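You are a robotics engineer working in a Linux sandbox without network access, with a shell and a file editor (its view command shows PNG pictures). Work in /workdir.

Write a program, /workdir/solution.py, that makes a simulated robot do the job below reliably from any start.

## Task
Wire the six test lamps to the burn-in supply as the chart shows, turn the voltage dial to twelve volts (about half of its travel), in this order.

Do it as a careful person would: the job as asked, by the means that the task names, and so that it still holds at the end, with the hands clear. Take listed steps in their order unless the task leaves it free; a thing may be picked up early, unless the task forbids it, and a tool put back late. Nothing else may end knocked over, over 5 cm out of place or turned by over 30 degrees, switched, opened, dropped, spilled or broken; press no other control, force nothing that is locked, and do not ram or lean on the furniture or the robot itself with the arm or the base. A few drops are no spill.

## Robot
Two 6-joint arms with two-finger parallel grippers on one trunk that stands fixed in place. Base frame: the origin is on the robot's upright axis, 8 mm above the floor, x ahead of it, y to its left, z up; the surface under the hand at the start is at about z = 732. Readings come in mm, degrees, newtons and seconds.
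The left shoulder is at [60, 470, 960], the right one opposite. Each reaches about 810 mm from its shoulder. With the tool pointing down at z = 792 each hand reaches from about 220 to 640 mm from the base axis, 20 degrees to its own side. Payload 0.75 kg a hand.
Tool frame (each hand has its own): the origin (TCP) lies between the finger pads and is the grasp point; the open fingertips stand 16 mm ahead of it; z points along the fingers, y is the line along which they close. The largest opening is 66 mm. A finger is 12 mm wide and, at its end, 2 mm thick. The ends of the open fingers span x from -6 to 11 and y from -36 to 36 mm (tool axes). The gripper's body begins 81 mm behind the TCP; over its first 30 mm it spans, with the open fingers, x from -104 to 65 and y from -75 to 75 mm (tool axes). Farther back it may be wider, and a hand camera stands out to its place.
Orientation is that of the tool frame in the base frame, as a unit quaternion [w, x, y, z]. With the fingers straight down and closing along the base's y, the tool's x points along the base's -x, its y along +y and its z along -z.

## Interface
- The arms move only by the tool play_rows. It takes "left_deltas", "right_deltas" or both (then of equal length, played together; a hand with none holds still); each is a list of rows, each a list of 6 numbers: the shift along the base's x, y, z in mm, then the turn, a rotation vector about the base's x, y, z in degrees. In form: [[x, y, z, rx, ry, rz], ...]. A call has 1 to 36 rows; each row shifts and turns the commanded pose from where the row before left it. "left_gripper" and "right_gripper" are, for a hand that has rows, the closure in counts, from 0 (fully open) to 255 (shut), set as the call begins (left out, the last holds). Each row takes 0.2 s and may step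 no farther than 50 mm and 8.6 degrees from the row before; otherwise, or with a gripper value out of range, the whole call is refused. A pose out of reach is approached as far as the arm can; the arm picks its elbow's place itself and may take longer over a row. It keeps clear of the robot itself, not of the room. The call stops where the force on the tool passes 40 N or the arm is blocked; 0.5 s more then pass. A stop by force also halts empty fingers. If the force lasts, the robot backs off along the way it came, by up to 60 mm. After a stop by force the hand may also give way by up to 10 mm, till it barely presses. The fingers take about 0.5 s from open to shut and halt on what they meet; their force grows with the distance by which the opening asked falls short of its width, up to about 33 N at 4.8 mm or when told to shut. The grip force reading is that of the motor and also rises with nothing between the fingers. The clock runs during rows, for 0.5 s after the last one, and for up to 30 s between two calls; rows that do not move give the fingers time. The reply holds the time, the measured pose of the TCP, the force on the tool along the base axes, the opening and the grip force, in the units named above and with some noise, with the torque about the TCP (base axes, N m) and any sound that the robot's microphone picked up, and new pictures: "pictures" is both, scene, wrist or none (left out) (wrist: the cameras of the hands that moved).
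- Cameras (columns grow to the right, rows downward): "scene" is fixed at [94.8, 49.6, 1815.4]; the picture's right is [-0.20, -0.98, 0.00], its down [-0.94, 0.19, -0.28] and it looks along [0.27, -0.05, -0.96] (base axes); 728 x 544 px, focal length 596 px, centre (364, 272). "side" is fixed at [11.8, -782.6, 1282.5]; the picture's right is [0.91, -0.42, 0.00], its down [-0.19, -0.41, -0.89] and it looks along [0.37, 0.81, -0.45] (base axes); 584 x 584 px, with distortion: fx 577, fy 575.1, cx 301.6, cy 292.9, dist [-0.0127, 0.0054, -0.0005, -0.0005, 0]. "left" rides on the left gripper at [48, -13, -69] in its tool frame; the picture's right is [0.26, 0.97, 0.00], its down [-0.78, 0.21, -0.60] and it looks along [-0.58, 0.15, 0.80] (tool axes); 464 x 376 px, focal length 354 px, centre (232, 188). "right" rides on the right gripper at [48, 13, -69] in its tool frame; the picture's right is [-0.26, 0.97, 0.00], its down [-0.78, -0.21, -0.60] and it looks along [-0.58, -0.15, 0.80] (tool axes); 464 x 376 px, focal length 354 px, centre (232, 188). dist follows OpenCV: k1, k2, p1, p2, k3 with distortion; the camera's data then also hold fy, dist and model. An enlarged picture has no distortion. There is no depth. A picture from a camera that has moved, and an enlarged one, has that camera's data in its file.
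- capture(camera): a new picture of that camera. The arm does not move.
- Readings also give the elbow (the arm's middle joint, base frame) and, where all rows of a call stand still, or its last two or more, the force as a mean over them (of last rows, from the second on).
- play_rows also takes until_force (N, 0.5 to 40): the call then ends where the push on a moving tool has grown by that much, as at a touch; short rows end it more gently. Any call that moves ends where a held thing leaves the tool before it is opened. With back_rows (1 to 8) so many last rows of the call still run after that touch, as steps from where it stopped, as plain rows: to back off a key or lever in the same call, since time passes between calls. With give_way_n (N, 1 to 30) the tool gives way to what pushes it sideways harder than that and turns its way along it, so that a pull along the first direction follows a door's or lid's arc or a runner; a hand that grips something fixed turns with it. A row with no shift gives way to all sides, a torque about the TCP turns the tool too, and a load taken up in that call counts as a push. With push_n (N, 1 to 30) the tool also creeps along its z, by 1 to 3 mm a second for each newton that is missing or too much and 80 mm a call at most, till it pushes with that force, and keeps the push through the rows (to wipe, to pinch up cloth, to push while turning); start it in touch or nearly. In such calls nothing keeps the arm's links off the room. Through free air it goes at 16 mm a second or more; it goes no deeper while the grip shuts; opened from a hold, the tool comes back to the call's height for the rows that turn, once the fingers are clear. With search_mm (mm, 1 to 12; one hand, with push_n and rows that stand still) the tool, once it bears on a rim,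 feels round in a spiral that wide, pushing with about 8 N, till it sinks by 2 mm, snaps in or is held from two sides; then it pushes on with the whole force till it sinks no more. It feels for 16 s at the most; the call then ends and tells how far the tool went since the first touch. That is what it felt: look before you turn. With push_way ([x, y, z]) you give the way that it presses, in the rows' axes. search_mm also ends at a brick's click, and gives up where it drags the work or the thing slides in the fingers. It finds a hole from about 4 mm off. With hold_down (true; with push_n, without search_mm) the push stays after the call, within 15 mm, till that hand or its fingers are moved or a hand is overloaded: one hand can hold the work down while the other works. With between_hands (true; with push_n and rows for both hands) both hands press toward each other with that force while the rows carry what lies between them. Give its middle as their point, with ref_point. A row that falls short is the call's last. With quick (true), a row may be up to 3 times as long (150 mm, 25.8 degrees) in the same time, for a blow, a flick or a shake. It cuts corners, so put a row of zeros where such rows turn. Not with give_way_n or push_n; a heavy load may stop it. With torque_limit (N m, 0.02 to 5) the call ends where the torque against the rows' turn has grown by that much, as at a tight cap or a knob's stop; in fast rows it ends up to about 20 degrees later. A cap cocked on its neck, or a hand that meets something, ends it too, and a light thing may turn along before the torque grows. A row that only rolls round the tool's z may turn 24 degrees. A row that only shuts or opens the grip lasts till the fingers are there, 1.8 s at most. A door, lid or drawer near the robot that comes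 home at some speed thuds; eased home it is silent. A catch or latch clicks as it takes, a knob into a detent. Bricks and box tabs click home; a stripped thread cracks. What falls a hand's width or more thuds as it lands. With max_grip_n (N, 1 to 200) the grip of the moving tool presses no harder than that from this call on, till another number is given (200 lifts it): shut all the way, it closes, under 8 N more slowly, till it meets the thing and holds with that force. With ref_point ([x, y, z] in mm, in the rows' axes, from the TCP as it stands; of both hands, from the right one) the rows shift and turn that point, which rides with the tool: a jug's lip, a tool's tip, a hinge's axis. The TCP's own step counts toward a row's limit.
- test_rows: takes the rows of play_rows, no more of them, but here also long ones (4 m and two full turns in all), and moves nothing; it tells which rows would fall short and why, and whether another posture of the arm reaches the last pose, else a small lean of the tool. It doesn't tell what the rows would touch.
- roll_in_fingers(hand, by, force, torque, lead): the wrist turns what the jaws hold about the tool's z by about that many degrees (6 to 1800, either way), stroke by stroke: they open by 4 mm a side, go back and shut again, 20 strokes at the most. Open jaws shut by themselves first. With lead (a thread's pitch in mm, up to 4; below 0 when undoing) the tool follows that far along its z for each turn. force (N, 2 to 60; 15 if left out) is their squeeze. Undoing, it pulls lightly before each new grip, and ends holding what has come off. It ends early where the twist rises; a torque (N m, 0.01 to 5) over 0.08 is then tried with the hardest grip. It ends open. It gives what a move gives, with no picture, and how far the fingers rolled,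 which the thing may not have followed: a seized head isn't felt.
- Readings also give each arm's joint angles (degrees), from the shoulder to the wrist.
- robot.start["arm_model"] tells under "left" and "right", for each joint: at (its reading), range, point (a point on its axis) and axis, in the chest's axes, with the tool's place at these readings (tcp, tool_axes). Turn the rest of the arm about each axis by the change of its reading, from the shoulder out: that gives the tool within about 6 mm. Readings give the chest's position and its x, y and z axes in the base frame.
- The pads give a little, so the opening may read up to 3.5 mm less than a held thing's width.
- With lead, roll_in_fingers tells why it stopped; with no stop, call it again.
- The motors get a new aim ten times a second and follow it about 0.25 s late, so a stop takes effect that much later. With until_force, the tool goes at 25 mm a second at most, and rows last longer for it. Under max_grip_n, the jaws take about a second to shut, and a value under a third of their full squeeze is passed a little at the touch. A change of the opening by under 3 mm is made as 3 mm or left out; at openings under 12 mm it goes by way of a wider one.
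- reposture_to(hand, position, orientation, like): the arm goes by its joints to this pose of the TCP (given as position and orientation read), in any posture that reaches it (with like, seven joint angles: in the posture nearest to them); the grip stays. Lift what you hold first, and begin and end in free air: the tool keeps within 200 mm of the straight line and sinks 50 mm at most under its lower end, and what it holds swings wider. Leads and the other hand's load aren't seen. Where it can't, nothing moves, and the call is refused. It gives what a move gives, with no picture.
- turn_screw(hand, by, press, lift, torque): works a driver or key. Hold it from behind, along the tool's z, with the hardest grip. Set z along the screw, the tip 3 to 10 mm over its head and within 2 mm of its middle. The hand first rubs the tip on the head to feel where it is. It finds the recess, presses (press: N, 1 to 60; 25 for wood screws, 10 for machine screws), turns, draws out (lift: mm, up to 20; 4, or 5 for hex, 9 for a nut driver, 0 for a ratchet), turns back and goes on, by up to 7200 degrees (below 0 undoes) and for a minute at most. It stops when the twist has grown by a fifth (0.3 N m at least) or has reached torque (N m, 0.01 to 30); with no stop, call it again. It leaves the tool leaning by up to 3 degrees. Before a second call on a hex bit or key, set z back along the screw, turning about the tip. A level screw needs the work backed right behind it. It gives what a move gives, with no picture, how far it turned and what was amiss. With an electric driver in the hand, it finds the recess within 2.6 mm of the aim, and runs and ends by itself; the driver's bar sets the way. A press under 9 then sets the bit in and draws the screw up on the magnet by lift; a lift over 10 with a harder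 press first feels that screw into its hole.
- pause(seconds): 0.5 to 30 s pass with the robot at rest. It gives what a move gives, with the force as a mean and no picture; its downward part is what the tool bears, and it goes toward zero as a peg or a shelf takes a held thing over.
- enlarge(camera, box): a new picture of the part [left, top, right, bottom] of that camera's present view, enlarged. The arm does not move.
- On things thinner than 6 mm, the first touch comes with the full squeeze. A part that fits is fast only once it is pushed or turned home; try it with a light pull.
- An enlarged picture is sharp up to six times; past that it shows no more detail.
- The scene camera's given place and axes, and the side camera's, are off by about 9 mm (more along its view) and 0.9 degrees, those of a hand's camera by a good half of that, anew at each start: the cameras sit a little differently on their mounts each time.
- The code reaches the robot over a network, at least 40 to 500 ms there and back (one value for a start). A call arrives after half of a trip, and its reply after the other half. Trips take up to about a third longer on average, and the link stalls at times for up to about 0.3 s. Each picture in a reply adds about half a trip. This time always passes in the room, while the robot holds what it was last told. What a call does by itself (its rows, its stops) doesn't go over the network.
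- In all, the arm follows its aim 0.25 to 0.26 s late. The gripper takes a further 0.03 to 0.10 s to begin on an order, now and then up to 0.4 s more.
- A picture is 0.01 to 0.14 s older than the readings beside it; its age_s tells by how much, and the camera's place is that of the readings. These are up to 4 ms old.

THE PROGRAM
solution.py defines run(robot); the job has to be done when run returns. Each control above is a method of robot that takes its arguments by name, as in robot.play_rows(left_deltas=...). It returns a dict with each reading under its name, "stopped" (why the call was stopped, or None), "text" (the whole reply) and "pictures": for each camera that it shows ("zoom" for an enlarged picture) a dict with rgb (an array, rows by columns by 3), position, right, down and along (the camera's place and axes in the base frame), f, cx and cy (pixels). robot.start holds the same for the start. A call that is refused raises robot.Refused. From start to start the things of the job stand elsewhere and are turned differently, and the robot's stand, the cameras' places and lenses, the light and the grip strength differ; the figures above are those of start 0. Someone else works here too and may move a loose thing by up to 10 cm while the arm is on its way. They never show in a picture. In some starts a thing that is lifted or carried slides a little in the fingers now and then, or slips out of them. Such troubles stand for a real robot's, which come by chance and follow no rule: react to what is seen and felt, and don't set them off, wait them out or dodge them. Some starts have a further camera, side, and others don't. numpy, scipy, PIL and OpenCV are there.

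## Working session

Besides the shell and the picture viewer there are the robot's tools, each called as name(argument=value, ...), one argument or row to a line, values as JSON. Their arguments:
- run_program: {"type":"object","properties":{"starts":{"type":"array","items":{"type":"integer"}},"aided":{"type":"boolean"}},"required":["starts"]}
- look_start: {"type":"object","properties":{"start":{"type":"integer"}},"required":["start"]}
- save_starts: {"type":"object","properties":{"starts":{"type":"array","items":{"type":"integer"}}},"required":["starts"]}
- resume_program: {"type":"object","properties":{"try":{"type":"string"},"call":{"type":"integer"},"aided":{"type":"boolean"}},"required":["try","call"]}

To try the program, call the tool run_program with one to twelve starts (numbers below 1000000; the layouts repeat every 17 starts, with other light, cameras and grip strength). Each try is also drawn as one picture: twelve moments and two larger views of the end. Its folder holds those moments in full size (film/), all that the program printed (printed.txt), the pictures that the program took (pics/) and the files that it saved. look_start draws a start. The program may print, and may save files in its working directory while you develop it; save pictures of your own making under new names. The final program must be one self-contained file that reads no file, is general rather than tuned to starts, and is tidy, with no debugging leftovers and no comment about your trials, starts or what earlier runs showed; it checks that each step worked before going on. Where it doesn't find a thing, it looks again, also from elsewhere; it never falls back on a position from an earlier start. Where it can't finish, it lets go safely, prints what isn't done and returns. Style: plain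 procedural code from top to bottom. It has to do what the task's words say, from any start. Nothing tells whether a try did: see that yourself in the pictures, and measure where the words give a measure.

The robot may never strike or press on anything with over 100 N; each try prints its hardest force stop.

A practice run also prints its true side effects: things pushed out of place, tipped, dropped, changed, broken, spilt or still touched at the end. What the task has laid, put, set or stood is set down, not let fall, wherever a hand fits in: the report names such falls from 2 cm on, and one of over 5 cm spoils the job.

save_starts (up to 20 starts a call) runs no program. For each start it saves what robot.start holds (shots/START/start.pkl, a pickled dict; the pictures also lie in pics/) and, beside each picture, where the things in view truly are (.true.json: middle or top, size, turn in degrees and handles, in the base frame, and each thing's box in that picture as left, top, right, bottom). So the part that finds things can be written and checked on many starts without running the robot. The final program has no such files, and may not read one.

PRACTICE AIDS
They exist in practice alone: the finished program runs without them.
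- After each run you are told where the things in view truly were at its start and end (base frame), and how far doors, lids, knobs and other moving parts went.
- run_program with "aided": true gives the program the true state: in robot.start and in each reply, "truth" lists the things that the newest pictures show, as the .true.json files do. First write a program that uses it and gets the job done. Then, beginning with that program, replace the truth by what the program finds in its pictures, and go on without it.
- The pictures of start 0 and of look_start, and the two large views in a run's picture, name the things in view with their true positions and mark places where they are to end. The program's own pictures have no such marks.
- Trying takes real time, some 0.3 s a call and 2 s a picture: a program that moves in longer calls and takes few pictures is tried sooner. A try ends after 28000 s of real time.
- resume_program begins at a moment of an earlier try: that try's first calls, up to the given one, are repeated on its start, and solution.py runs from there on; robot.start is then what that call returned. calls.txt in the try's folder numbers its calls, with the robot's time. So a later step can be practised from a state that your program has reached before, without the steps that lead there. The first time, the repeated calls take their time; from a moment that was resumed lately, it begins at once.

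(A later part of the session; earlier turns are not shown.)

run_program(
  starts=[74,75,77,79,80,99,85,86,87,88,89,90],
)

```text
start 74: the program ran to its end; ended at 1194 s after 656 calls; force stops 0; side effects: none; picture: runs/025_start74/film.png
truly, at the start (base frame, mm): red lead middle [353.0, 161.0, 738.0]; red plug middle [383.0, 411.0, 741.0], turned -113.0 degrees; red plug middle [322.0, -89.0, 741.0], turned -58.0 degrees; yellow lead middle [228.0, -70.0, 738.0]; yellow plug middle [244.0, 181.0, 741.0], turned -67.0 degrees; yellow plug middle [212.0, -322.0, 741.0], turned -60.0 degrees; blue lead middle [399.0, 23.0, 738.0]; blue plug middle [415.0, 275.0, 741.0], turned -77.0 degrees; blue plug middle [384.0, -228.0, 741.0], turned -79.0 degrees; white lead middle [251.0, -7.0, 738.0]; white plug middle [277.0, 244.0, 741.0], turned -93.0 degrees; white plug middle [225.0, -257.0, 741.0], turned -58.0 degrees; green lead middle [361.0, 66.0, 738.0]; green plug middle [383.0, 317.0, 741.0], turned -128.0 degrees; green plug middle [338.0, -185.0, 741.0], turned -49.0 degrees; black lead middle [289.0, -58.0, 738.0]
truly, at the end (base frame, mm): red lead middle [336.0, 263.0, 754.0]; red plug middle [451.0, 419.0, 780.0], turned 88.0 degrees; red plug middle [423.0, 93.0, 780.0], turned 144.0 degrees; yellow lead middle [323.0, 173.0, 759.0]; yellow plug middle [443.0, 324.0, 780.0], turned 92.0 degrees; yellow plug middle [415.0, 10.0, 780.0], turned 127.0 degrees; blue lead middle [315.0, 227.0, 754.0]; blue plug middle [435.0, 230.0, 780.0], turned -40.0 degrees; blue plug middle [426.0, 135.0, 779.0], turned 152.0 degrees; white lead middle [311.0, -94.0, 757.0]; white plug middle [419.0, 51.0, 780.0], turned -75.0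 degrees; white plug middle [400.0, -169.0, 780.0], turned -58.0 degrees; green lead middle [279.0, -137.0, 756.0]; green plug middle [408.0, -74.0, 780.0], turned 30.0 degrees; green plug middle [390.0, -263.0, 780.0], turned 83.0 degrees; black lead middle [296.0, -189.0, 753.0]
615234CBAEDF 0 click
The six lamps are wired as the chart shows, and the dial stands at twelve volts.

start 75: the program ran to its end; ended at 1494 s after 733 calls; force stops 0; side effects: none; picture: runs/025_start75/film.png
truly, at the start (base frame, mm): red lead middle [367.0, 87.0, 743.0]; red plug middle [362.0, 338.0, 746.0], turned -113.0 degrees; red plug middle [370.0, -165.0, 746.0], turned 78.0 degrees; yellow lead middle [276.0, -74.0, 743.0]; yellow plug middle [278.0, 178.0, 746.0], turned -64.0 degrees; yellow plug middle [275.0, -325.0, 746.0], turned -57.0 degrees; blue lead middle [413.0, 18.0, 743.0]; blue plug middle [424.0, 269.0, 746.0], turned 37.0 degrees; blue plug middle [402.0, -234.0, 746.0], turned -79.0 degrees; white lead middle [322.0, -100.0, 743.0]; white plug middle [313.0, 151.0, 746.0], turned -81.0 degrees; white plug middle [331.0, -352.0, 746.0], turned -48.0 degrees; green lead middle [396.0, 109.0, 743.0]; green plug middle [401.0, 361.0, 746.0], turned 20.0 degrees; green plug middle [372.0, -140.0, 757.0], turned 91.0 degrees; black lead middle [345.0, 3.0, 743.0]
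truly, at the end (base frame, mm): red lead middle [358.0, 266.0, 758.0]; red plug middle [453.0, 433.0, 784.0], turned 85.0 degrees; red plug middle [466.0, 106.0, 785.0], turned -137.0 degrees; yellow lead middle [358.0, 174.0, 760.0]; yellow plug middle [457.0, 337.0, 785.0], turned 97.0 degrees; yellow plug middle [468.0, 22.0, 785.0], turned 105.0 degrees; blue lead middle [334.0, 184.0, 761.0]; blue plug middle [461.0, 243.0, 785.0], turned 100.0 degrees; blue plug middle [464.0, 148.0, 785.0], turned -100.0 degrees; white lead middle [348.0, -53.0, 760.0]; white plug middle [466.0, 64.0, 784.0], turned -18.0 degrees; white plug middle [473.0, -157.0, 785.0], turned -163.0 degrees; green lead middle [350.0, -169.0, 760.0]; green plug middle [471.0, -62.0, 785.0], turned 20.0 degrees; green plug middle [477.0, -252.0, 785.0], turned -20.0 degrees; black lead middle [374.0, -189.0, 759.0]
126543DCEBFA 0 click
The six lamps are wired as the chart shows, and the dial stands at twelve volts.

start 77: the program ran to its end; ended at 1141 s after 610 calls; force stops 0; side effects: none; picture: runs/025_start77/film.png
truly, at the start (base frame, mm): red lead middle [324.0, 14.0, 740.0]; red plug middle [323.0, 265.0, 744.0], turned -104.0 degrees; red plug middle [326.0, -238.0, 744.0], turned -47.0 degrees; yellow lead middle [241.0, -51.0, 740.0]; yellow plug middle [256.0, 200.0, 744.0], turned -67.0 degrees; yellow plug middle [226.0, -302.0, 744.0], turned -60.0 degrees; blue lead middle [421.0, 10.0, 740.0]; blue plug middle [428.0, 262.0, 744.0], turned -75.0 degrees; blue plug middle [414.0, -242.0, 744.0], turned -77.0 degrees; white lead middle [277.0, -155.0, 741.0]; white plug middle [306.0, 95.0, 744.0], turned -104.0 degrees; white plug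 middle [257.0, -406.0, 744.0], turned 67.0 degrees; green lead middle [375.0, 49.0, 740.0]; green plug middle [368.0, 301.0, 744.0], turned -83.0 degrees; green plug middle [381.0, -203.0, 744.0], turned -50.0 degrees; black lead middle [296.0, -76.0, 740.0]
truly, at the end (base frame, mm): red lead middle [337.0, 190.0, 757.0]; red plug middle [442.0, 352.0, 783.0], turned 91.0 degrees; red plug middle [435.0, 26.0, 783.0], turned 86.0 degrees; yellow lead middle [330.0, 100.0, 762.0]; yellow plug middle [440.0, 258.0, 783.0], turned -60.0 degrees; yellow plug middle [433.0, -58.0, 783.0], turned 89.0 degrees; blue lead middle [320.0, 154.0, 758.0]; blue plug middle [437.0, 163.0, 783.0], turned -70.0 degrees; blue plug middle [436.0, 68.0, 783.0], turned -127.0 degrees; white lead middle [317.0, -148.0, 757.0]; white plug middle [432.0, -16.0, 782.0], turned 81.0 degrees; white plug middle [428.0, -237.0, 783.0], turned 59.0 degrees; green lead middle [316.0, -271.0, 759.0]; green plug middle [430.0, -142.0, 783.0], turned -28.0 degrees; green plug middle [426.0, -332.0, 783.0], turned 85.0 degrees; black lead middle [323.0, -261.0, 761.0]
651234CBADEF 0 click
The six lamps are wired as the chart shows, and the dial stands at twelve volts.

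start 79: the program ran to its end; ended at 1225 s after 671 calls; force stops 1, the hardest at 40 N; side effects: none; picture: runs/025_start79/film.png
truly, at the start (base frame, mm): red lead middle [285.0, 18.0, 749.0]; red plug middle [303.0, 269.0, 752.0], turned 91.0 degrees; red plug middle [300.0, -230.0, 752.0], turned -75.0 degrees; yellow lead middle [251.0, -161.0, 748.0]; yellow plug middle [237.0, 90.0, 752.0], turned -56.0 degrees; yellow plug middle [268.0, -412.0, 752.0], turned 0.0 degrees; blue lead middle [396.0, -85.0, 748.0]; blue plug middle [419.0, 166.0, 752.0], turned -79.0 degrees; blue plug middle [373.0, -335.0, 752.0], turned -81.0 degrees; white lead middle [230.0, -97.0, 749.0]; white plug middle [276.0, 147.0, 752.0], turned 85.0 degrees; white plug middle [207.0, -343.0, 752.0], turned -92.0 degrees; green lead middle [359.0, -32.0, 748.0]; green plug middle [386.0, 218.0, 752.0], turned -90.0 degrees; green plug middle [331.0, -282.0, 752.0], turned -57.0 degrees; black lead middle [290.0, -54.0, 748.0]
truly, at the end (base frame, mm): red lead middle [331.0, 186.0, 765.0]; red plug middle [446.0, 342.0, 791.0], turned 92.0 degrees; red plug middle [419.0, 16.0, 790.0], turned -62.0 degrees; yellow lead middle [319.0, 96.0, 770.0]; yellow plug middle [439.0, 247.0, 790.0], turned -161.0 degrees; yellow plug middle [411.0, -67.0, 790.0], turned 174.0 degrees; blue lead middle [311.0, 149.0, 765.0]; blue plug middle [431.0, 153.0, 790.0], turned -62.0 degrees; blue plug middle [422.0, 58.0, 790.0], turned -111.0 degrees; white lead middle [283.0, -130.0, 765.0]; white plug middle [415.0, -26.0, 790.0], turned 53.0 degrees; white plug middle [395.0, -246.0, 790.0], turned -98.0 degrees; green lead middle [270.0, -243.0, 766.0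]; green plug middle [403.0, -151.0, 790.0], turned -33.0 degrees; green plug middle [386.0, -340.0, 791.0], turned 76.0 degrees; black lead middle [291.0, -265.0, 765.0]
123654CBADEF 2 click
The six lamps are wired as the chart shows, and the dial stands at twelve volts.

start 80: the program ran to its end; ended at 1602 s after 689 calls; force stops 0; side effects: none; picture: runs/025_start80/film.png
truly, at the start (base frame, mm): red lead middle [424.0, 152.0, 741.0]; red plug middle [364.0, 395.0, 744.0], turned -174.0 degrees; red plug middle [494.0, -87.0, 746.0], turned 20.0 degrees; yellow lead middle [311.0, -5.0, 740.0]; yellow plug middle [301.0, 247.0, 744.0], turned -61.0 degrees; yellow plug middle [321.0, -256.0, 744.0], turned -54.0 degrees; blue lead middle [472.0, -59.0, 740.0]; blue plug middle [446.0, 188.0, 744.0], turned 119.0 degrees; blue plug middle [472.0, -308.0, 744.0], turned 165.0 degrees; white lead middle [398.0, -79.0, 741.0]; white plug middle [393.0, 160.0, 744.0], turned -130.0 degrees; white plug middle [380.0, -323.0, 744.0], turned -114.0 degrees; green lead middle [476.0, 10.0, 742.0]; green plug middle [475.0, 261.0, 744.0], turned 39.0 degrees; green plug middle [481.0, -240.0, 744.0], turned -89.0 degrees; black lead middle [380.0, 40.0, 740.0]
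truly, at the end (base frame, mm): red lead middle [386.0, 246.0, 757.0]; red plug middle [476.0, 417.0, 783.0], turned -72.0 degrees; red plug middle [498.0, 90.0, 783.0], turned -66.0 degrees; yellow lead middle [388.0, 155.0, 757.0]; yellow plug middle [483.0, 322.0, 783.0], turned -98.0 degrees; yellow plug middle [503.0, 7.0, 783.0], turned 94.0 degrees; blue lead middle [364.0, 166.0, 758.0]; blue plug middle [489.0, 227.0, 783.0], turned 15.0 degrees; blue plug middle [495.0, 132.0, 783.0], turned -107.0 degrees; white lead middle [407.0, -105.0, 758.0]; white plug middle [501.0, 48.0, 782.0], turned 91.0 degrees; white plug middle [516.0, -172.0, 783.0], turned -52.0 degrees; green lead middle [393.0, -156.0, 759.0]; green plug middle [509.0, -77.0, 782.0], turned 32.0 degrees; green plug middle [523.0, -267.0, 783.0], turned -110.0 degrees; black lead middle [416.0, -206.0, 760.0]
651243CBAEDF 0 click
The six lamps are wired as the chart shows, and the dial stands at twelve volts.

start 99: the program ran to its end; ended at 1422 s after 698 calls; force stops 2, the hardest at 40 N; side effects: none; picture: runs/025_start99/film.png
truly, at the start (base frame, mm): red lead middle [359.0, 158.0, 738.0]; red plug middle [341.0, 409.0, 741.0], turned -101.0 degrees; red plug middle [377.0, -94.0, 741.0], turned -44.0 degrees; yellow lead middle [318.0, -23.0, 739.0]; yellow plug middle [275.0, 223.0, 741.0], turned 18.0 degrees; yellow plug middle [346.0, -272.0, 741.0], turned -126.0 degrees; blue lead middle [416.0, 42.0, 738.0]; blue plug middle [428.0, 288.0, 741.0], turned -113.0 degrees; blue plug middle [402.0, -206.0, 741.0], turned -63.0 degrees; white lead middle [299.0, 9.0, 738.0]; white plug middle [304.0, 253.0, 741.0], turned -118.0 degrees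; white plug middle [291.0, -239.0, 741.0], turned -50.0 degrees; green lead middle [416.0, 110.0, 739.0]; green plug middle [380.0, 359.0, 741.0], turned -175.0 degrees; green plug middle [462.0, -137.0, 741.0], turned 49.0 degrees; black lead middle [330.0, 92.0, 738.0]
truly, at the end (base frame, mm): red lead middle [342.0, 337.0, 754.0]; red plug middle [434.0, 503.0, 780.0], turned -85.0 degrees; red plug middle [454.0, 177.0, 780.0], turned 98.0 degrees; yellow lead middle [345.0, 242.0, 754.0]; yellow plug middle [439.0, 408.0, 779.0], turned 85.0 degrees; yellow plug middle [460.0, 93.0, 780.0], turned -155.0 degrees; blue lead middle [326.0, 286.0, 757.0]; blue plug middle [446.0, 314.0, 780.0], turned -145.0 degrees; blue plug middle [452.0, 219.0, 780.0], turned -126.0 degrees; white lead middle [343.0, 15.0, 756.0]; white plug middle [458.0, 135.0, 780.0], turned -72.0 degrees; white plug middle [472.0, -86.0, 780.0], turned -24.0 degrees; green lead middle [348.0, -100.0, 755.0]; green plug middle [466.0, 9.0, 780.0], turned 90.0 degrees; green plug middle [478.0, -180.0, 780.0], turned -75.0 degrees; black lead middle [372.0, -121.0, 754.0]
165423DEFCBA 0 thudclick
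The six lamps are wired as the chart shows, and the dial stands at twelve volts.

start 85: the program ran to its end; ended at 1330 s after 687 calls; force stops 0; side effects: none; picture: runs/025_start85/film.png
truly, at the start (base frame, mm): red lead middle [380.0, 93.0, 751.0]; red plug middle [390.0, 344.0, 755.0], turned -97.0 degrees; red plug middle [370.0, -158.0, 755.0], turned -35.0 degrees; yellow lead middle [326.0, -150.0, 752.0]; yellow plug middle [281.0, 96.0, 755.0], turned -5.0 degrees; yellow plug middle [369.0, -397.0, 755.0], turned -101.0 degrees; blue lead middle [432.0, -40.0, 751.0]; blue plug middle [436.0, 212.0, 755.0], turned -75.0 degrees; blue plug middle [426.0, -292.0, 755.0], turned -77.0 degrees; white lead middle [310.0, -115.0, 754.0]; white plug middle [319.0, 133.0, 755.0], turned -84.0 degrees; white plug middle [281.0, -363.0, 755.0], turned 175.0 degrees; green lead middle [335.0, -19.0, 751.0]; green plug middle [284.0, 228.0, 755.0], turned -10.0 degrees; green plug middle [380.0, -266.0, 755.0], turned -48.0 degrees; black lead middle [337.0, -43.0, 752.0]
truly, at the end (base frame, mm): red lead middle [363.0, 201.0, 767.0]; red plug middle [467.0, 362.0, 794.0], turned 90.0 degrees; red plug middle [461.0, 35.0, 793.0], turned 95.0 degrees; yellow lead middle [357.0, 108.0, 769.0]; yellow plug middle [465.0, 267.0, 794.0], turned -55.0 degrees; yellow plug middle [459.0, -49.0, 793.0], turned 90.0 degrees; blue lead middle [339.0, 146.0, 771.0]; blue plug middle [464.0, 172.0, 794.0], turned -133.0 degrees; blue plug middle [461.0, 77.0, 794.0], turned 150.0 degrees; white lead middle [336.0, -118.0, 769.0]; white plug middle [460.0, -7.0, 793.0], turned -36.0 degrees; white plug middle [456.0, -228.0, 794.0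], turned -130.0 degrees; green lead middle [332.0, -233.0, 769.0]; green plug middle [458.0, -133.0, 793.0], turned -58.0 degrees; green plug middle [456.0, -323.0, 794.0], turned -134.0 degrees; black lead middle [356.0, -256.0, 768.0]
165234CDBEAF 0 click
The six lamps are wired as the chart shows, and the dial stands at twelve volts.

start 86: the program ran to its end; ended at 1378 s after 692 calls; force stops 0; side effects: none; picture: runs/025_start86/film.png
truly, at the start (base frame, mm): red lead middle [411.0, 175.0, 737.0]; red plug middle [389.0, 425.0, 740.0], turned -91.0 degrees; red plug middle [435.0, -76.0, 741.0], turned -88.0 degrees; yellow lead middle [259.0, 11.0, 737.0]; yellow plug middle [258.0, 263.0, 740.0], turned -63.0 degrees; yellow plug middle [260.0, -241.0, 740.0], turned -56.0 degrees; blue lead middle [426.0, 22.0, 738.0]; blue plug middle [424.0, 272.0, 740.0], turned -75.0 degrees; blue plug middle [418.0, -229.0, 740.0], turned -81.0 degrees; white lead middle [302.0, -93.0, 737.0]; white plug middle [292.0, 158.0, 740.0], turned -82.0 degrees; white plug middle [311.0, -345.0, 740.0], turned -49.0 degrees; green lead middle [403.0, 111.0, 739.0]; green plug middle [447.0, 342.0, 740.0], turned -44.0 degrees; green plug middle [390.0, -113.0, 740.0], turned -88.0 degrees; black lead middle [347.0, -34.0, 737.0]
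truly, at the end (base frame, mm): red lead middle [358.0, 271.0, 753.0]; red plug middle [465.0, 433.0, 779.0], turned 0.0 degrees; red plug middle [454.0, 107.0, 779.0], turned 50.0 degrees; yellow lead middle [350.0, 182.0, 758.0]; yellow plug middle [462.0, 338.0, 779.0], turned 89.0 degrees; yellow plug middle [451.0, 23.0, 779.0], turned 135.0 degrees; blue lead middle [339.0, 235.0, 754.0]; blue plug middle [457.0, 244.0, 779.0], turned -82.0 degrees; blue plug middle [454.0, 149.0, 779.0], turned 176.0 degrees; white lead middle [326.0, -44.0, 755.0]; white plug middle [452.0, 64.0, 779.0], turned -42.0 degrees; white plug middle [445.0, -156.0, 779.0], turned -122.0 degrees; green lead middle [320.0, -160.0, 754.0]; green plug middle [448.0, -61.0, 779.0], turned 36.0 degrees; green plug middle [442.0, -251.0, 779.0], turned -118.0 degrees; black lead middle [343.0, -181.0, 755.0]
651423DECFBA 0 click
The six lamps are wired as the chart shows, and the dial stands at twelve volts.

start 87: the program ran to its end; ended at 1410 s after 685 calls; force stops 0; side effects: none; picture: runs/025_start87/film.png
truly, at the start (base frame, mm): red lead middle [349.0, 79.0, 747.0]; red plug middle [365.0, 324.0, 750.0], turned 167.0 degrees; red plug middle [316.0, -167.0, 750.0], turned 71.0 degrees; yellow lead middle [236.0, 13.0, 746.0]; yellow plug middle [237.0, 265.0, 750.0], turned -63.0 degrees; yellow plug middle [235.0, -239.0, 750.0], turned -57.0 degrees; blue lead middle [412.0, -45.0, 746.0]; blue plug middle [426.0, 206.0, 750.0], turned -78.0 degrees; blue plug middle [397.0, -297.0, 750.0], turned -78.0 degrees; white lead middle [346.0, -123.0, 747.0]; white plug middle [310.0, 121.0, 750.0], turned -73.0 degrees; white plug middle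 [342.0, -374.0, 750.0], turned 84.0 degrees; green lead middle [359.0, 26.0, 746.0]; green plug middle [321.0, 271.0, 750.0], turned -43.0 degrees; green plug middle [378.0, -223.0, 750.0], turned -85.0 degrees; black lead middle [301.0, -10.0, 746.0]
truly, at the end (base frame, mm): red lead middle [336.0, 199.0, 761.0]; red plug middle [440.0, 359.0, 787.0], turned 77.0 degrees; red plug middle [434.0, 32.0, 787.0], turned 169.0 degrees; yellow lead middle [330.0, 105.0, 764.0]; yellow plug middle [438.0, 264.0, 788.0], turned -49.0 degrees; yellow plug middle [432.0, -51.0, 788.0], turned 91.0 degrees; blue lead middle [311.0, 141.0, 765.0]; blue plug middle [436.0, 169.0, 788.0], turned -22.0 degrees; blue plug middle [435.0, 74.0, 788.0], turned -109.0 degrees; white lead middle [309.0, -122.0, 763.0]; white plug middle [433.0, -10.0, 788.0], turned 85.0 degrees; white plug middle [429.0, -231.0, 788.0], turned 68.0 degrees; green lead middle [304.0, -236.0, 764.0]; green plug middle [431.0, -136.0, 788.0], turned 52.0 degrees; green plug middle [426.0, -326.0, 789.0], turned 83.0 degrees; black lead middle [326.0, -257.0, 763.0]
651234CBDEAF 0 click
The six lamps are wired as the chart shows, and the dial stands at twelve volts.

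start 88: the program ran to its end; ended at 1285 s after 627 calls; force stops 0; side effects: none; picture: runs/025_start88/film.png
truly, at the start (base frame, mm): red lead middle [403.0, 102.0, 743.0]; red plug middle [465.0, 337.0, 746.0], turned -178.0 degrees; red plug middle [358.0, -131.0, 748.0], turned 11.0 degrees; yellow lead middle [256.0, -38.0, 742.0]; yellow plug middle [281.0, 213.0, 746.0], turned -69.0 degrees; yellow plug middle [230.0, -288.0, 746.0], turned -62.0 degrees; blue lead middle [437.0, -6.0, 742.0]; blue plug middle [466.0, 244.0, 746.0], turned -114.0 degrees; blue plug middle [408.0, -256.0, 746.0], turned -84.0 degrees; white lead middle [346.0, -184.0, 743.0]; white plug middle [317.0, 66.0, 746.0], turned -86.0 degrees; white plug middle [373.0, -434.0, 746.0], turned -20.0 degrees; green lead middle [385.0, 3.0, 743.0]; green plug middle [407.0, 253.0, 746.0], turned -28.0 degrees; green plug middle [360.0, -247.0, 746.0], turned -90.0 degrees; black lead middle [329.0, -16.0, 742.0]
truly, at the end (base frame, mm): red lead middle [376.0, 223.0, 758.0]; red plug middle [495.0, 377.0, 784.0], turned 2.0 degrees; red plug middle [459.0, 52.0, 784.0], turned -180.0 degrees; yellow lead middle [362.0, 135.0, 763.0]; yellow plug middle [486.0, 282.0, 784.0], turned -46.0 degrees; yellow plug middle [450.0, -31.0, 784.0], turned 89.0 degrees; blue lead middle [357.0, 190.0, 759.0]; blue plug middle [475.0, 188.0, 784.0], turned -49.0 degrees; blue plug middle [464.0, 94.0, 784.0], turned 103.0 degrees; white lead middle [320.0, -87.0, 760.0]; white plug middle [454.0, 10.0, 784.0], turned 82.0 degrees; white plug middle [429.0, -209.0, 784.0], turned -156.0 degrees; green lead middle [304.0, -203.0, 759.0]; green plug middle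 [440.0, -115.0, 784.0], turned -53.0 degrees; green plug middle [417.0, -303.0, 784.0], turned 93.0 degrees; black lead middle [325.0, -227.0, 759.0]
651243CDBEAF 0 click
The six lamps are wired as the chart shows, and the dial stands at twelve volts.

start 89: the program ran to its end; ended at 1439 s after 727 calls; force stops 0; side effects: none; picture: runs/025_start89/film.png
truly, at the start (base frame, mm): red lead middle [306.0, 64.0, 752.0]; red plug middle [336.0, -185.0, 756.0], turned -58.0 degrees; yellow lead middle [256.0, -132.0, 752.0]; yellow plug middle [234.0, 119.0, 756.0], turned -58.0 degrees; yellow plug middle [278.0, -383.0, 756.0], turned -52.0 degrees; blue lead middle [390.0, -29.0, 752.0]; blue plug middle [412.0, 222.0, 756.0], turned -91.0 degrees; blue plug middle [368.0, -280.0, 756.0], turned -95.0 degrees; white lead middle [351.0, -101.0, 753.0]; white plug middle [273.0, 131.0, 756.0], turned -80.0 degrees; white plug middle [401.0, -344.0, 756.0], turned 9.0 degrees; green lead middle [368.0, 119.0, 752.0]; green plug middle [350.0, 370.0, 756.0], turned -77.0 degrees; green plug middle [387.0, -132.0, 756.0], turned -85.0 degrees; black lead middle [276.0, -2.0, 752.0]; black plug middle [246.0, 248.0, 756.0], turned -57.0 degrees
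truly, at the end (base frame, mm): red lead middle [333.0, 244.0, 769.0]; red plug middle [430.0, 411.0, 794.0], turned 91.0 degrees; red plug middle [437.0, 85.0, 794.0], turned -127.0 degrees; yellow lead middle [332.0, 157.0, 768.0]; yellow plug middle [433.0, 316.0, 794.0], turned 93.0 degrees; yellow plug middle [438.0, 1.0, 794.0], turned 92.0 degrees; blue lead middle [307.0, 165.0, 770.0]; blue plug middle [435.0, 221.0, 794.0], turned 88.0 degrees; blue plug middle [437.0, 126.0, 794.0], turned 113.0 degrees; white lead middle [317.0, -72.0, 770.0]; white plug middle [438.0, 42.0, 794.0], turned 45.0 degrees; white plug middle [441.0, -178.0, 794.0], turned -51.0 degrees; green lead middle [317.0, -188.0, 769.0]; green plug middle [440.0, -84.0, 794.0], turned -26.0 degrees; green plug middle [444.0, -274.0, 794.0], turned -136.0 degrees; black lead middle [340.0, -208.0, 769.0]
165243DEFCBA 0 click
The six lamps are wired as the chart shows, and the dial stands at twelve volts.

start 90: the program ran to its end; ended at 1566 s after 727 calls; force stops 0; side effects: none; picture: runs/025_start90/film.png
truly, at the start (base frame, mm): red lead middle [328.0, 138.0, 741.0]; red plug middle [336.0, 390.0, 744.0], turned -47.0 degrees; red plug middle [315.0, -113.0, 744.0], turned -102.0 degrees; yellow lead middle [222.0, 18.0, 740.0]; yellow plug middle [259.0, 267.0, 744.0], turned -72.0 degrees; yellow plug middle [184.0, -231.0, 744.0], turned -65.0 degrees; blue lead middle [399.0, 24.0, 740.0]; blue plug middle [426.0, 271.0, 744.0], turned -68.0 degrees; blue plug middle [366.0, -220.0, 744.0], turned -128.0 degrees; white lead middle [267.0, -32.0, 740.0]; white plug middle [289.0, 219.0, 744.0], turned -89.0 degrees; white plug middle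 [244.0, -283.0, 744.0], turned -56.0 degrees; green lead middle [388.0, 75.0, 741.0]; green plug middle [412.0, 324.0, 744.0], turned -113.0 degrees; green plug middle [403.0, -172.0, 744.0], turned -57.0 degrees; black lead middle [313.0, 42.0, 741.0]
truly, at the end (base frame, mm): red lead middle [342.0, 273.0, 759.0]; red plug middle [460.0, 423.0, 783.0], turned 85.0 degrees; red plug middle [425.0, 98.0, 782.0], turned 83.0 degrees; yellow lead middle [331.0, 184.0, 756.0]; yellow plug middle [450.0, 328.0, 783.0], turned 85.0 degrees; yellow plug middle [417.0, 15.0, 782.0], turned 157.0 degrees; blue lead middle [306.0, 194.0, 759.0]; blue plug middle [440.0, 234.0, 783.0], turned -93.0 degrees; blue plug middle [431.0, 139.0, 782.0], turned 159.0 degrees; white lead middle [288.0, -45.0, 758.0]; white plug middle [422.0, 56.0, 783.0], turned -61.0 degrees; white plug middle [398.0, -164.0, 782.0], turned 173.0 degrees; green lead middle [274.0, -152.0, 757.0]; green plug middle [408.0, -69.0, 782.0], turned 29.0 degrees; green plug middle [388.0, -258.0, 783.0], turned -149.0 degrees; black lead middle [294.0, -182.0, 756.0]
165423CBAEDF 0 click
The six lamps are wired as the chart shows, and the dial stands at twelve volts.
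```

```bash
cd /workdir && cp -r src src_025 && cat src/g_skill.py
```

```text
# ---------------------------------------------------------------- looking over the bench

PLAN_X, PLAN_Y, PLAN_Z = np.arange(BENCH_FRONT, 0), np.arange(-BENCH_SIDE, BENCH_SIDE), 4.
TILE_PITCH = 410.
# Where the left hand looks for missing plugs: x, y, z, yaw and tilt.
LOOKOUTS = ((-120, 380, 260, 75, -25), (-100, 240, 280, 80, -20), (-210, 300, 190, 0, -10),
            (-210, 140, 190, -20, -10), (-120, 240, 290, -105, -5))


def hide_wired(job, view):
    for name in job.wired:
        hide(view, transform(socket_pose(name, -10), grid([-26, 14], [-9, 9], [-9, 9])))
    return view


def loose_end(colour, plug, match, eye):
    """A plug as seen from some place. `inset` is how far from it its cable is taken instead."""
    return SimpleNamespace(colour=colour, plug=plug, match=match, eye=eye, inset=0)


def assign(job, end, name):
    """Gives a loose end its socket, and the side (1 left, -1 right) toward which it leads out."""
    end.socket, end.side = name, 1 if name == max(job.chart[end.colour], key=SOCKET_Y.get) else -1
    return end


def check_sockets(job, tiles):
    """Strikes off the wired sockets whose plug is not home; gives the plugs that sit loose in their sockets."""
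    loose = []
    for colour in COLOURS:
        for name in job.chart[colour]:
            view, home = tiles[round(SOCKET_Y[name] / TILE_PITCH)], socket_pose(name, -10)
            plug, match = fit_plug([plug_look(view, colour)], home, [5, 1.5, 0, 0, 0, 0], rounds=4)
            if shown_share(view, home) > .99 and (match[0] < .28 or plug[0, 3] < home[0, 3] - 5.5):
                if name in job.wired: note('UNSEATED', name, match, plug[0, 3])  #DEV
                job.wired.pop(name, None)
            if match[0] > .42 and name not in job.wired:
                note('LOOSE IN', name, match, plug[0, 3])  #DEV
                loose.append(loose_end(colour, plug, match[0] + .3, place(view.pose)))
    return loose


def likely_ends(job, colour, found):
    """Picks a lead's loose plugs from those found. A place where a close look has shown none is trusted less."""
    for end in found:
        end.trust = end.match - .15 * ramp(end.plug[0, 3] - BENCH_FRONT, 5, -5)
        end.trust -= .12 * sum(norm(place(end.plug) - point) < 25 for point in job.phantoms[colour])
    names = [name for name in sorted(job.chart[colour], key=SOCKET_Y.get) if name not in job.wired]
    ends = []
    for end in sorted(found, key=lambda end: -end.trust):
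        apart = all(40 < norm(place(end.plug) - place(other.plug)) < LEAD_LENGTH + 35 for other in ends)
        if end.trust > .58 and apart and len(ends) < len(names):
            ends.append(end)
            if end.trust < .72: note('weak', colour, end.trust, pp(end.plug)[:4])  #DEV
    if len(ends) == 1 < len(names) and (job.cover[colour] > .5).sum(0) @ (ends[0].plug[1, 3] - PLAN_Y) > 0:
        names = names[1:]
    return [assign(job, end, name) for end, name in zip(sorted(ends, key=lambda end: end.plug[1, 3]), names)]


def trace(job, colour, start, finish=None):
    """The course of a lead from one place to another, or as far as it can be followed."""
    own = job.cover[colour][::2, ::2]
    costs = 26 - 25 * np.maximum(own, .7 * np.max(list(job.cover.values()), 0)[::2, ::2])
    costs[:, [0, -1]] = 1e6
    width, costs = costs.shape[1], costs.ravel()
    steps = {1: 1, width - 1: 1.41, width: 1, width + 1: 1.41}
    graph = diags([length * (costs[step:] + costs[:-step]) for step, length in steps.items()], list(steps))
    cells = grid(PLAN_X[::2], PLAN_Y[::2], [PLAN_Z])
    first = norm(cells - start, axis=1).argmin()
    effort, before = dijkstra(graph.tocsr(), directed=False, indices=first, return_predecessors=True)
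    followed = effort * (effort < 3 * LEAD_LENGTH) * (own.ravel() > .8)
    way = [followed.argmax() if finish is None else norm(cells - finish, axis=1).argmin()]
    while way[-1] != first:
        way.append(before[way[-1]])
    return cells[way[::-1]]


def note_crossings(job, end):
    """Notes the other leads that lie close by this plug, and how much each one weighs on its lead.

    A lead on top shows where this one is interrupted. It counts the more the nearer it is to the plug.
    """
    around = transform(end.plug, grid(range(-45, 13, 2), range(-14, 15, 2), [0]))
    end.neighbours = {colour for colour in COLOURS if covered(job, around, [colour]).mean() > .04} - {end.colour}
    end.course = trace(job, end.colour, place(end.plug), tail_of(job, end))
    course = np.vstack([end.course, (end.course[1:] + end.course[:-1]) / 2])
    hidden = ramp(covered(job, course, [end.colour]), .6, .2)
    within = norm(course - place(end.plug), axis=1) < np.c_[[90, 140, 200, np.inf]]
    end.burdens = {colour: ramp(within @ (hidden * ramp(covered(job, course, [colour]), .5, .9)), 1.8, 3).sum()
                   for colour in COLOURS}


def without_fringes(plans):
    """Plans of the leads by colour, rid of the fringes where a warm colour and the mat blend into another colour."""
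    cores = {colour: cv2.morphologyEx(plan, cv2.MORPH_OPEN, np.ones((3, 3))) for colour, plan in plans.items()}
    fringes = cv2.dilate(cores["red"] + cores["yellow"] + cores["white"], np.ones((5, 5)))
    return {colour: ramp(np.maximum(cores[colour], plan - fringes), .15, .6) for colour, plan in plans.items()}


def read_bench(job, views, in_sockets):
    """Notes where the loose plugs lie and what the leads cover; gives the sockets whose plug was not found."""
    points = grid(PLAN_X, PLAN_Y, [PLAN_Z]).reshape(len(PLAN_X), -1, 3)
    pixels = [project(hide_wired(job, view), points) for view in views]
    first_clear = np.argmax([sample(view.clear, at) > .99 for view, at in zip(views, pixels)], 0)
    job.ends = []
    for colour in COLOURS:
        images = [likeness(view, colour) * (on_mat(view) if colour in ("black", "white") else 1) for view in views]
        job.cover[colour] = np.choose(first_clear, [sample(image * view.clear, at)
                                                    for view, image, at in zip(views, images, pixels)])
        found = [loose_end(colour, plug, match, place(view.pose))
                 for view, image in zip(views, images) for match, plug in spot_plugs(view, image)]
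        job.ends += likely_ends(job, colour, found + [end for end in in_sockets if end.colour == colour])
    job.cover = without_fringes(job.cover)
    return set(SOCKET_Y) - set(job.wired) - {end.socket for end in job.ends}


def guess_hidden(job, missing):
    """Takes a plug that does not show to lie where its cable is last seen, going from the lead's other end."""
    for colour in COLOURS:
        names = missing & set(job.chart[colour])
        if len(names) == 1:
            end = assign(job, loose_end(colour, None, 0, place(job.scene_pose)), names.pop())
            course = trace(job, colour, tail_of(job, end))[::-1]
            if len(course) > 30:
                end.plug = shifted(pose_along(course, 7), (PLUG_HALF[2] - PLAN_Z) * Z)
                job.ends.append(end)
                note('traced', colour, end.socket, len(course), pp(end.plug)[:4])  #DEV


def survey(job):
    """Looks over the bench with the scene camera, and with the hand cameras while plugs are missing."""
    whole = scene_view(job)
    save_job(job)  #DEV
    views = [enlarge(job, "scene", whole, grid([-275, 10], [y - 235, y + 235], [0]))
             for y in (0, TILE_PITCH, -TILE_PITCH)]
    in_sockets = check_sockets(job, views)
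    missing = read_bench(job, views, in_sockets)
    for lookout in LOOKOUTS:
        if missing:
            views += hand_views(job, *lookout)
            missing = read_bench(job, views, in_sockets)
    if len(views) > 3:
        park(job, job.arms)
    guess_hidden(job, missing)
    for end in job.ends:
        note_crossings(job, end)
    note('survey', ''.join(job.wired), 'missing', len(missing), len(views), job.sounds.replace('snap', '')); keep('tiles', views=views, wired=job.wired); mosaic(views, job)  #DEV


# ---------------------------------------------------------------- handling plugs

def refine_calibration(job, arm, views, pivot):
    """Learns from the rig in these views of a hand camera, and corrects their pose."""
    fit = track_rig([hide_wired(job, view) for view in views], pivot)
    note('  rig', arm.name, fit.agreeing, fit.found, fit.pivot - pivot, np.sqrt(np.diag(fit.covariance))[:3])  #DEV
    if is_sound(fit):
        arm.sightings.append(sighting(fit, arm.joints, (.4, .002)))
        calibrate(job)
        for view in views:
            view.pose = tool_pose(job, arm) @ camera_mount(arm)


def holds_plug(arm):
    return 10.5 < arm.width < 13.2


def retreat(job, arm):
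    """Lets go and lifts the hand away."""
    nudge(job, arm, -arm.lead)
    set_opening(job, arm, max(PICK_OPENING, arm.width + 6))
    pose = tool_pose(job, arm) @ frame(-25 * Z)
    move(job, arm, pose, raised(pose), step=20)


def let_go(job, arm):
    """Lowers whatever the hand holds up to the bench, and leaves it there."""
    if 1.5 < arm.width < 17 and tool_pose(job, arm)[2, 3] > 22:
        pose = raised(tool_pose(job, arm))
        move(job, arm, pose, shifted(pose, (9 - pose[2, 3]) * Z), step=12)
    retreat(job, arm)


def upright(plug):
    """The plug's pose without its roll, which the fingers will undo, without a slight pitch, and not in the bench."""
    pitch, sunk = np.arcsin(-plug[2, 0]), max(PLUG_HALF[2] - plug[2, 3], 0)
    return frame(place(plug) + .8 * sunk * Z, spin(2, heading(plug)) @ spin(1, pitch * (abs(pitch) > .09)))


def look_from_side(job, arm, end):
    """Looks at a loose plug from the side and corrects its pose; gives the look, or None if it is not there."""
    yaw = np.degrees(heading(end.plug))
    bearing = min((-40, 0, 40), key=lambda way: abs(np.cos(np.radians(way - yaw))) + abs(way + 5 * arm.side) / 300)
    lookout = plan_look(job, arm, place(end.plug), bearing, 50, 165)
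    if lookout is None or move(job, arm, raised(shifted(lookout, 50 * Z)), lookout, opening=66):
        return None
    view = hand_view(job, arm)
    refine_calibration(job, arm, [view], place(end.plug))
    look = plug_look(view, end.colour)
    sight = end.eye - place(end.plug)
    fits = []
    for rise in (0, 6, 16, 27, 38):
        guess = shifted(end.plug, sight * rise / sight[2])
        plug, match = fit_plug([look], guess, [3, 1.5, 4, .2, .25, .1] if rise else [5, 5, 0, 0, 0, .12])
        strayed = norm(np.cross(place(plug) - place(guess), unit(sight)))
        fits.append((match[0] - .015 * max(strayed - 3, 0) - .07 * (rise > 0), plug))
    score, plug = max(fits, key=lambda fit: fit[0])
    note('  side', np.array([fit[0] for fit in fits]) * 100, pp(inv(end.plug) @ plug)); draw('side', view, plug, end.plug)  #DEV
    keep('side', view=view, end=end)  #DEV
    if score < .3:
        job.phantoms[end.colour].append(place(end.plug))
        return None
    end.plug = upright(plug)
    return look


def grasp_pose(plan):
    return plan.end.plug @ frame(rotation=spin(0, np.radians(plan.roll))) @ plan.grip


def hover(job, plan):
    """Brings the open fingers over what they are to take; tells whether they got there."""
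    above = grasp_pose(plan) @ frame(-HOVER * Z)
    return not move(job, plan.arm, raised(tool_pose(job, plan.arm)), raised(above), above, opening=PICK_OPENING + 6)


def look_from_above(job, plan, look):
    """Hovers over the plug and corrects its pose from there and from the side look; tells whether both show it."""
    arm, end = plan.arm, plan.end
    if not hover(job, plan):
        return False
    looks = [look, plug_look(hand_view(job, arm), end.colour)]
    keep('pick', looks=[v for v, _ in looks], plug=end.plug, colour=end.colour)  #DEV
    sight, fits = unit(place(end.plug) - place(look[0].pose)), []
    for farther in (0, 8, -8, 16, -16):
        fits.append(fit_plug(looks, shifted(end.plug, farther * sight), [3, 3, 3, .15, .12, .1]))
        if fits[-1][1].min() > .55:
            break
    plug, match = max(fits, key=lambda fit: fit[1].sum() + .1 * (fit is fits[0]))
    note('  both', match * 100, pp(inv(end.plug) @ plug), plug[2, 3], len(fits)); draw('pre', looks[1][0], plug, end.plug)  #DEV
    end.plug = upright(plug)
    return match.min() > .25


def has_moved(first, second, distance):
    return np.abs(difference(first, second) * [1, 1, 1, 30, 30, 30]).max() > distance


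def approach(job, plan):
    """Brings a hand over the plug, planning anew if it lies otherwise than expected; gives the plan, or None."""
    end, planned = plan.end, plan.end.plug
    if end.inset:
        return plan if hover(job, plan) else None
    look = look_from_side(job, plan.arm, end)
    for _ in range(3 if look else 0):
        if has_moved(planned, end.plug, 4):
            watcher, planned = plan.arm, end.plug
            plan = plan_for(job, end) if plan.spot is None else plan_laying(job, end, plan.spot[None], np.zeros(1))
            note('  replan', plan.cost, plan.arm.name, 'tilt', tilt_of(plan.grip), place(plan.grip), 'roll', plan.roll, None if plan.spot is None else pp(plan.spot)[:4])  #DEV
            if not np.isfinite(plan.cost):
                break
            if plan.arm is not watcher:
                park(job, [watcher])
        expected = end.plug
        if not look_from_above(job, plan, look):
            break
        if not has_moved(expected, end.plug, 9):
            return plan
    return None


def pick(job, plan):
    """Grips the plug under the hand and lifts it; gives its pose in the tool's frame, or None."""
    arm, plug, target = plan.arm, plan.end.plug, grasp_pose(plan)
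    lowest = transform(target, grid([-5.1, 5.1], [-PICK_OPENING / 2 - 1, PICK_OPENING / 2 + 1], [0]))[:, 2].min()
    target = shifted(target, max(0, min(plug[2, 3] - PLUG_HALF[2], 1) - lowest) * Z)
    if move(job, arm, target @ frame(-17 * Z), opening=PICK_OPENING) or move(job, arm, target @ frame(-6 * Z), step=6):
        return None
    move(job, arm, target)
    settle(job, arm, target, tolerance=1.3, tries=1)
    settle(job, arm, target, tolerance=3, tries=2)
    note('  at', difference(target, tool_pose(job, arm)) * D6, arm.width)  #DEV
    if set_opening(job, arm, 0):
        move(job, arm, shifted(tool_pose(job, arm), 1.5 * Z))
        set_opening(job, arm, 0)
    tool = tool_pose(job, arm)
    held = inv(tool) @ plug
    pin = transform(plug, [PIN_END * X])[0]
    overhung = plug[2, 3] > 35 or any(abs(SOCKET_Y[name] - plug[1, 3]) < 35 for name in job.wired)
    way = [shifted(tool, 3 * Z - (pin[0] + 48) * X)] if overhung and pin[0] > -45 else [tool]
    backing = 45 if plan.end.neighbours and plug[0, 0] > -.3 else 14 * ramp(plug[0, 0], .2, .6)
    way.append(shifted(way[0], 22 * Z - backing * plug[:3, 0] * [1, 1, 0]))
    note('  width', arm.width)  #DEV
    least = 10.5 if plan.spot is None else 1.5
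    if not least < arm.width < 17 or move(job, arm, *way, raised(way[1]), step=20) or arm.width < least:
        return None
    if arm.width > 13.2:
        note('  stray', arm.width)  #DEV
        move(job, arm, way[1], shifted(way[0], 4 * Z), step=12)
        return None
    pitch, roll = np.arctan2(-held[2, 0], held[0, 0]), np.pi * (held[1, 1] < 0)
    return frame(place(held) * [1, 0, 1], spin(1, pitch) @ spin(0, roll))


# The way of a hoisted plug: how far before its spot, how high, and what share of its turn upward it has made.
HOIST_ARC = ((400, 200, .7), (580, 555, 1), (560, 515, 1), (430, 475, .85), (305, 400, .6), (185, 295, .35),
             (95, 195, .15))


def hoist(job, arm, held, spot):
    """Lifts the held lead clear of the others, lets it hang still, and trails it down the lane to this spot.

    The pin is turned upward early, so that a lead which lies across this one slides off it.
    """
    pitches, swings, shorts = grid(range(50, 91, 10), range(-140, 141, 20), range(0, 121, 30)).T[..., None]
    behind, heights, shares = np.transpose(HOIST_ARC)
    behind[0] = min(behind[0], 120 - (inv(spot) @ tool_pose(job, arm))[0, 3])
    axes = spin(2, np.radians(swings * shares)) @ spin(1, -np.radians(pitches * shares))
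    poses = spot @ frame((shorts * shares ** 8 - behind)[..., None] * X + heights[:, None] * Z, axes) @ inv(held)
    poses[:, :3, 0, 3] = poses[:, :3, 0, 3].clip(-165, -50)
    jumps = np.abs(np.diff(joints_for(job, arm, poses) - arm.joints, axis=1, prepend=0)).max(2)
    costs = (strain(job, arm, poses) + jumps ** 2 + .02 * (np.abs(swings) + shorts + 2 * (90 - pitches))).sum(1)
    up, down = np.split(poses[costs.argmin()], [2])
    if np.isfinite(costs.min()) and not move(job, arm, *up, step=22):
        job.robot.pause(seconds=2.5)
        move(job, arm, *down, step=22)
    note('  hoist', pitches[costs.argmin()], swings[costs.argmin()], shorts[costs.argmin()], costs.min(), arm.width, place(spot @ frame(-LEAD_LENGTH * X)))  #DEV


def lay_down(job, arm, held, spot):
    """Sets the held plug on the bench and lets go."""
    target = spot @ inv(held)
    if not move(job, arm, raised(tool_pose(job, arm)), raised(target), shifted(target, 20 * Z), step=25):
        move(job, arm, shifted(target, Z), step=6)
    let_go(job, arm)


def put_back(job, arm, end, held):
    """Lays a plug that could not be wired on a free spot, to be taken afresh."""
    spots, costs = free_spots(job, end)
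    costs += strain(job, arm, spots @ inv(held)) + .1 * np.abs(spots[:, 1, 3] - tool_pose(job, arm)[1, 3])
    if arm.width > 1.5 and np.isfinite(costs.min()):
        lay_down(job, arm, held, spots[costs.argmin()])
    else:
        let_go(job, arm)


def measure_held(job, arm, helper, colour, name, held):
    """The held plug's pose in the tool's frame as the socket sees it, or None.

    The hand's own camera tells how far to the side of the socket the fingers are; the helper's
    camera tells the plug's height, depth and pitch.
    """
    socket = np.array([0, SOCKET_Y[name], SOCKET_Z])
    tool, held = tool_pose(job, arm), frame(place(held) * [1, 0, 1], held[:3, :3])
    own = hide_wired(job, hand_view(job, arm))
    hide(own, transform(tool @ held, grid([-24, 16], [-7, 7], [-7, 7.5])))
    own_fit = fit_camera([own], rig_edges(place(own.pose)), socket, (1.5, .006), (4, 3, 2, 1.5, 1))
    sight = unit(socket - place(own.pose))
    miss = own_fit.pivot - socket
    seen_tool = shifted(tool, (miss[1] - miss[0] * sight[1] / sight[0]) * Y)

    wide = hand_view(job, helper)
    close = hide_fingers(helper, enlarge(job, helper.name, wide, socket + grid([-78, 6], [-12, 12], [-18, 20])))
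    for view in (wide, close):
        hide_wired(job, view)
        for side in (-1, 1):
            hide(view, transform(seen_tool, finger_points(side, arm.width) * [1.15, 1, 1] + Z))
    plug_view = reposed(close, None)
    plug_view.clear = close.clear.copy()
    for view in (wide, close):
        hide(view, transform(tool, grid([-45, 63], [-78, 78], [-70, -160])))
        hide(view, transform(tool @ held, grid([-24, 25], [-7, 7], [-7, 7])))
    fit = fit_camera([wide, close], rig_edges(place(wide.pose)), socket, (3, .012), (5, 3, 2, 1.5, 1))
    plug_view.pose = fit.pose
    look, fits = (plug_view, tone(close, colour)), []
    for slide, pitch in grid([0, 9, -9, 18], [0, -.3, .3]):
        fits.append(fit_plug([look], seen_tool @ held @ frame(slide * X, spin(1, pitch)), [3, 0, 2.5, 0, .12, 0]))
        if fits[-1][1][0] > .72:
            break
    plug, match = max(fits, key=lambda fit: fit[1][0])
    keep('held', own=own, wide=wide, close=plug_view, tool=tool, seen=seen_tool, held=held, colour=colour, name=name, plug=plug)  #DEV
    note('  own', own_fit.agreeing, own_fit.found, miss, 'obs', fit.agreeing, fit.found, fit.pivot - socket, 'plug', match * 100, pp(inv(tool @ held) @ plug))  #DEV
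    draw('obs', plug_view, plug, tool @ held); draw('own', reposed(own, own_fit.pose), plug)  #DEV
    return inv(tool) @ plug if is_sound(fit) and match[0] > .2 else None


def stir(slopes, radius, ways):
    """Changes of the aim that take the pin once round a circle, and leave the joints bearing their old ways."""
    angles = np.arange(9) * np.pi / 4
    circle = np.zeros((11, 6))
    circle[1:-1, 1], circle[1:-1, 2] = radius * np.sin(angles), radius * np.cos(angles)
    steps = joint_steps(slopes, np.diff(circle, axis=0), shoulder=False)
    leads = np.vstack([ways, np.where(np.abs(steps) > 1e-6, np.sign(steps), ways), ways]) * DEAD_BAND
    return np.vstack([steps, STILL]) + np.diff(leads, axis=0)


# The pushes (N) and radii (mm) with which a pin that does not enter is stirred, one after the other.
STIRS = ((7, .7), (9, 1.2), (10, 2.), (10, 3.), (15, 1.), (21, 1.))


def push_home(job, arm, pin, mouth):
    """Brings the pin to the socket's mouth and pushes it in straight; tells whether it snapped home.

    The arm gives under load, so each joint's aim is led by its share of the push, and what the pin
    strays sideways is taken back. The push stays light till the pin has found the bore.
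    """
    for gap in (19, 13, 8, 4, 1):
        if move(job, arm, shifted(mouth, -gap * X) @ inv(pin)):
            return False
    slopes = jacobian(job, arm, pin)
    forward = joint_steps(slopes, np.eye(6)[0])
    stirs, aim, snaps = list(STIRS), mouth, job.sounds.count("snap")
    advance, push, limit, stopped = 2.5, 0., 6., None
    for _ in range(30):
        now = tool_pose(job, arm) @ pin
        note('    pin', difference(mouth, now) * D6, arm.force.round(), float(push), job.reply.get('heard') or '')  #DEV
        if job.sounds.count("snap") > snaps or not holds_plug(arm) or now[0, 3] > 15:
            break
        if now[0, 3] > BORE_DEPTH and aim is mouth:
            aim, limit, stirs = frame((place(now) + place(mouth)) / 2, mouth[:3, :3]), 40., []
        radius = 0
        if advance < .6 and push > limit - 1:
            if not stirs:
                break
            limit, radius = stirs.pop(0)
            radius = min(radius, 1.2) if now[0, 3] > 2.7 else radius
            note('    stir', radius)  #DEV
        more = min(7 if stopped else 1.8 * (2.5 - advance), limit - push)
        step = np.linalg.solve(slopes, np.r_[advance, .7 * difference(now, aim)[1:]]) + GIVE * slopes[0] * more
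        if stopped:
            stopped = nudge(job, arm, step + np.sign(forward) * DEAD_BAND + 1.5 * forward + GIVE * slopes[0] * push)
        elif radius:
            stopped = nudge(job, arm, step, *stir(slopes, radius, np.sign(forward)), STILL)
        else:
            stopped = nudge(job, arm, step / 2, step / 2, STILL)
        advance = np.clip((tool_pose(job, arm) @ pin)[0, 3] - now[0, 3], -1, 2.5)
        push += more
    return job.sounds.count("snap") > snaps


def draw_back(job, arm, pin, mouth):
    """Pulls the pin straight back from a socket that it has not gone home in."""
    nudge(job, arm, -arm.lead / 2, -arm.lead / 2)
    slopes = jacobian(job, arm, pin)
    forward = joint_steps(slopes, np.eye(6)[0])
    step = -np.sign(forward) * DEAD_BAND - 4 * forward
    for _ in range(6):
        if (tool_pose(job, arm) @ pin)[0, 3] > 1:
            nudge(job, arm, step)
            step = -2 * forward - 7 * GIVE * slopes[0] + step * (not arm.lead.any())
    arm.lead = arm.lead.clip(-DEAD_BAND, DEAD_BAND)
    move(job, arm, shifted(mouth, -STANDOFF * X) @ inv(pin), step=12)


def way_to(job, arm, waiting):
    """Poses that take a held plug before its socket. From far out it turns first, so the slack falls to the front."""
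    y = tool_pose(job, arm)[1, 3]
    turned = frame((-85, .95 * y, 85), spin(2, .25 * np.sign(y)) @ waiting[:3, :3])
    far_out = abs(y) > abs(waiting[1, 3]) + 60 and np.isfinite(strain(job, arm, turned[None])[0])
    return [turned] * bool(far_out) + [raised(waiting), waiting]


def insert(job, arm, end, held):
    """Takes the held plug to its socket and seats it, with the other hand's camera watching."""
    name = end.socket
    helper = next(other for other in job.arms if other is not arm)
    for attempt in range(4):
        cost, roll = insertion_costs(job, arm, name, inv(held))
        waiting = shifted(socket_pose(name, STANDOFF, roll) @ inv(held), 3.5 * arm.side * Y)
        hand = transform(np.array([waiting, shifted(waiting, 36 * X)]), hand_points(PICK_OPENING)).reshape(-1, 3)
        lookout = plan_look(job, helper, place(socket_pose(name, 0)), 62 * arm.side, 24, 180, hand)
        note('  insert', cost, roll, np.degrees(joints_for(job, arm, waiting)[2]), None if lookout is None else place(lookout))  #DEV
        way = [waiting] if attempt else way_to(job, arm, waiting)
        if lookout is None or move(job, arm, *way, step=25) or not holds_plug(arm):
            break
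        if move(job, helper, lookout, opening=66):
            break
        measured = measure_held(job, arm, helper, end.colour, name, held)
        if measured is None:
            break
        held, pin = measured, measured @ frame(PIN_END * X)
        seated = socket_pose(name, -10, roll) @ inv(held)
        if clearance(job, seated, 13) < 1 or comfort(joints_for(job, arm, seated)) < -5:
            note('  no room', clearance(job, seated, 13), comfort(joints_for(job, arm, seated)))  #DEV
            break
        mouth = socket_pose(name, 0, roll) @ frame(PIN_END * X)
        if push_home(job, arm, pin, mouth):
            retreat(job, arm)
            job.wired[name] = end.colour
            return True
        draw_back(job, arm, pin, mouth)
    note('  gave up', arm.width)  #DEV
    park(job, [helper])
    put_back(job, arm, end, held)
    return False


def move_plug(job, plan):
    """Wires a loose plug or lays it in a better place; tells whether that took the job a step further."""
    end, drawing = plan.end, stage(job, plan.end) == DRAW
    note('PLAN', end.colour, end.socket, plan.arm.name, pp(end.plug)[:4], 'tilt', tilt_of(plan.grip), place(plan.grip), 'roll', plan.roll, None if plan.spot is None else pp(plan.spot)[:4], *['draw'] * drawing, *['cable'] * (end.inset > 0), *['rev'] * int(plan.grip[1, 1] < 0))  #DEV
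    plan = approach(job, plan)
    held = plan and pick(job, plan)
    if held is None:
        note('FAILED', 'pick' if plan else 'look')  #DEV
        if plan:
            let_go(job, plan.arm)
        job.misses[end.colour] += 1
        return False
    job.misses[end.colour] = 0
    if plan.spot is None:
        return insert(job, plan.arm, end, held)
    if drawing and plan.end is end:
        hoist(job, plan.arm, held, plan.spot)
    lay_down(job, plan.arm, held, plan.spot)
    job.draws[end.colour] += drawing
    return drawing


def wire_lamps(job):
    """Surveys the bench and moves one plug at a time, till all are in their sockets."""
    while sum(job.setbacks.values()) < 30:
        survey(job)
        if len(job.wired) == len(SOCKET_Y):
            return True
        plan = plan_next(job)
        if plan is None:
            break
        if not move_plug(job, plan):
            job.setbacks[plan.end.socket] += 1
    return False
```

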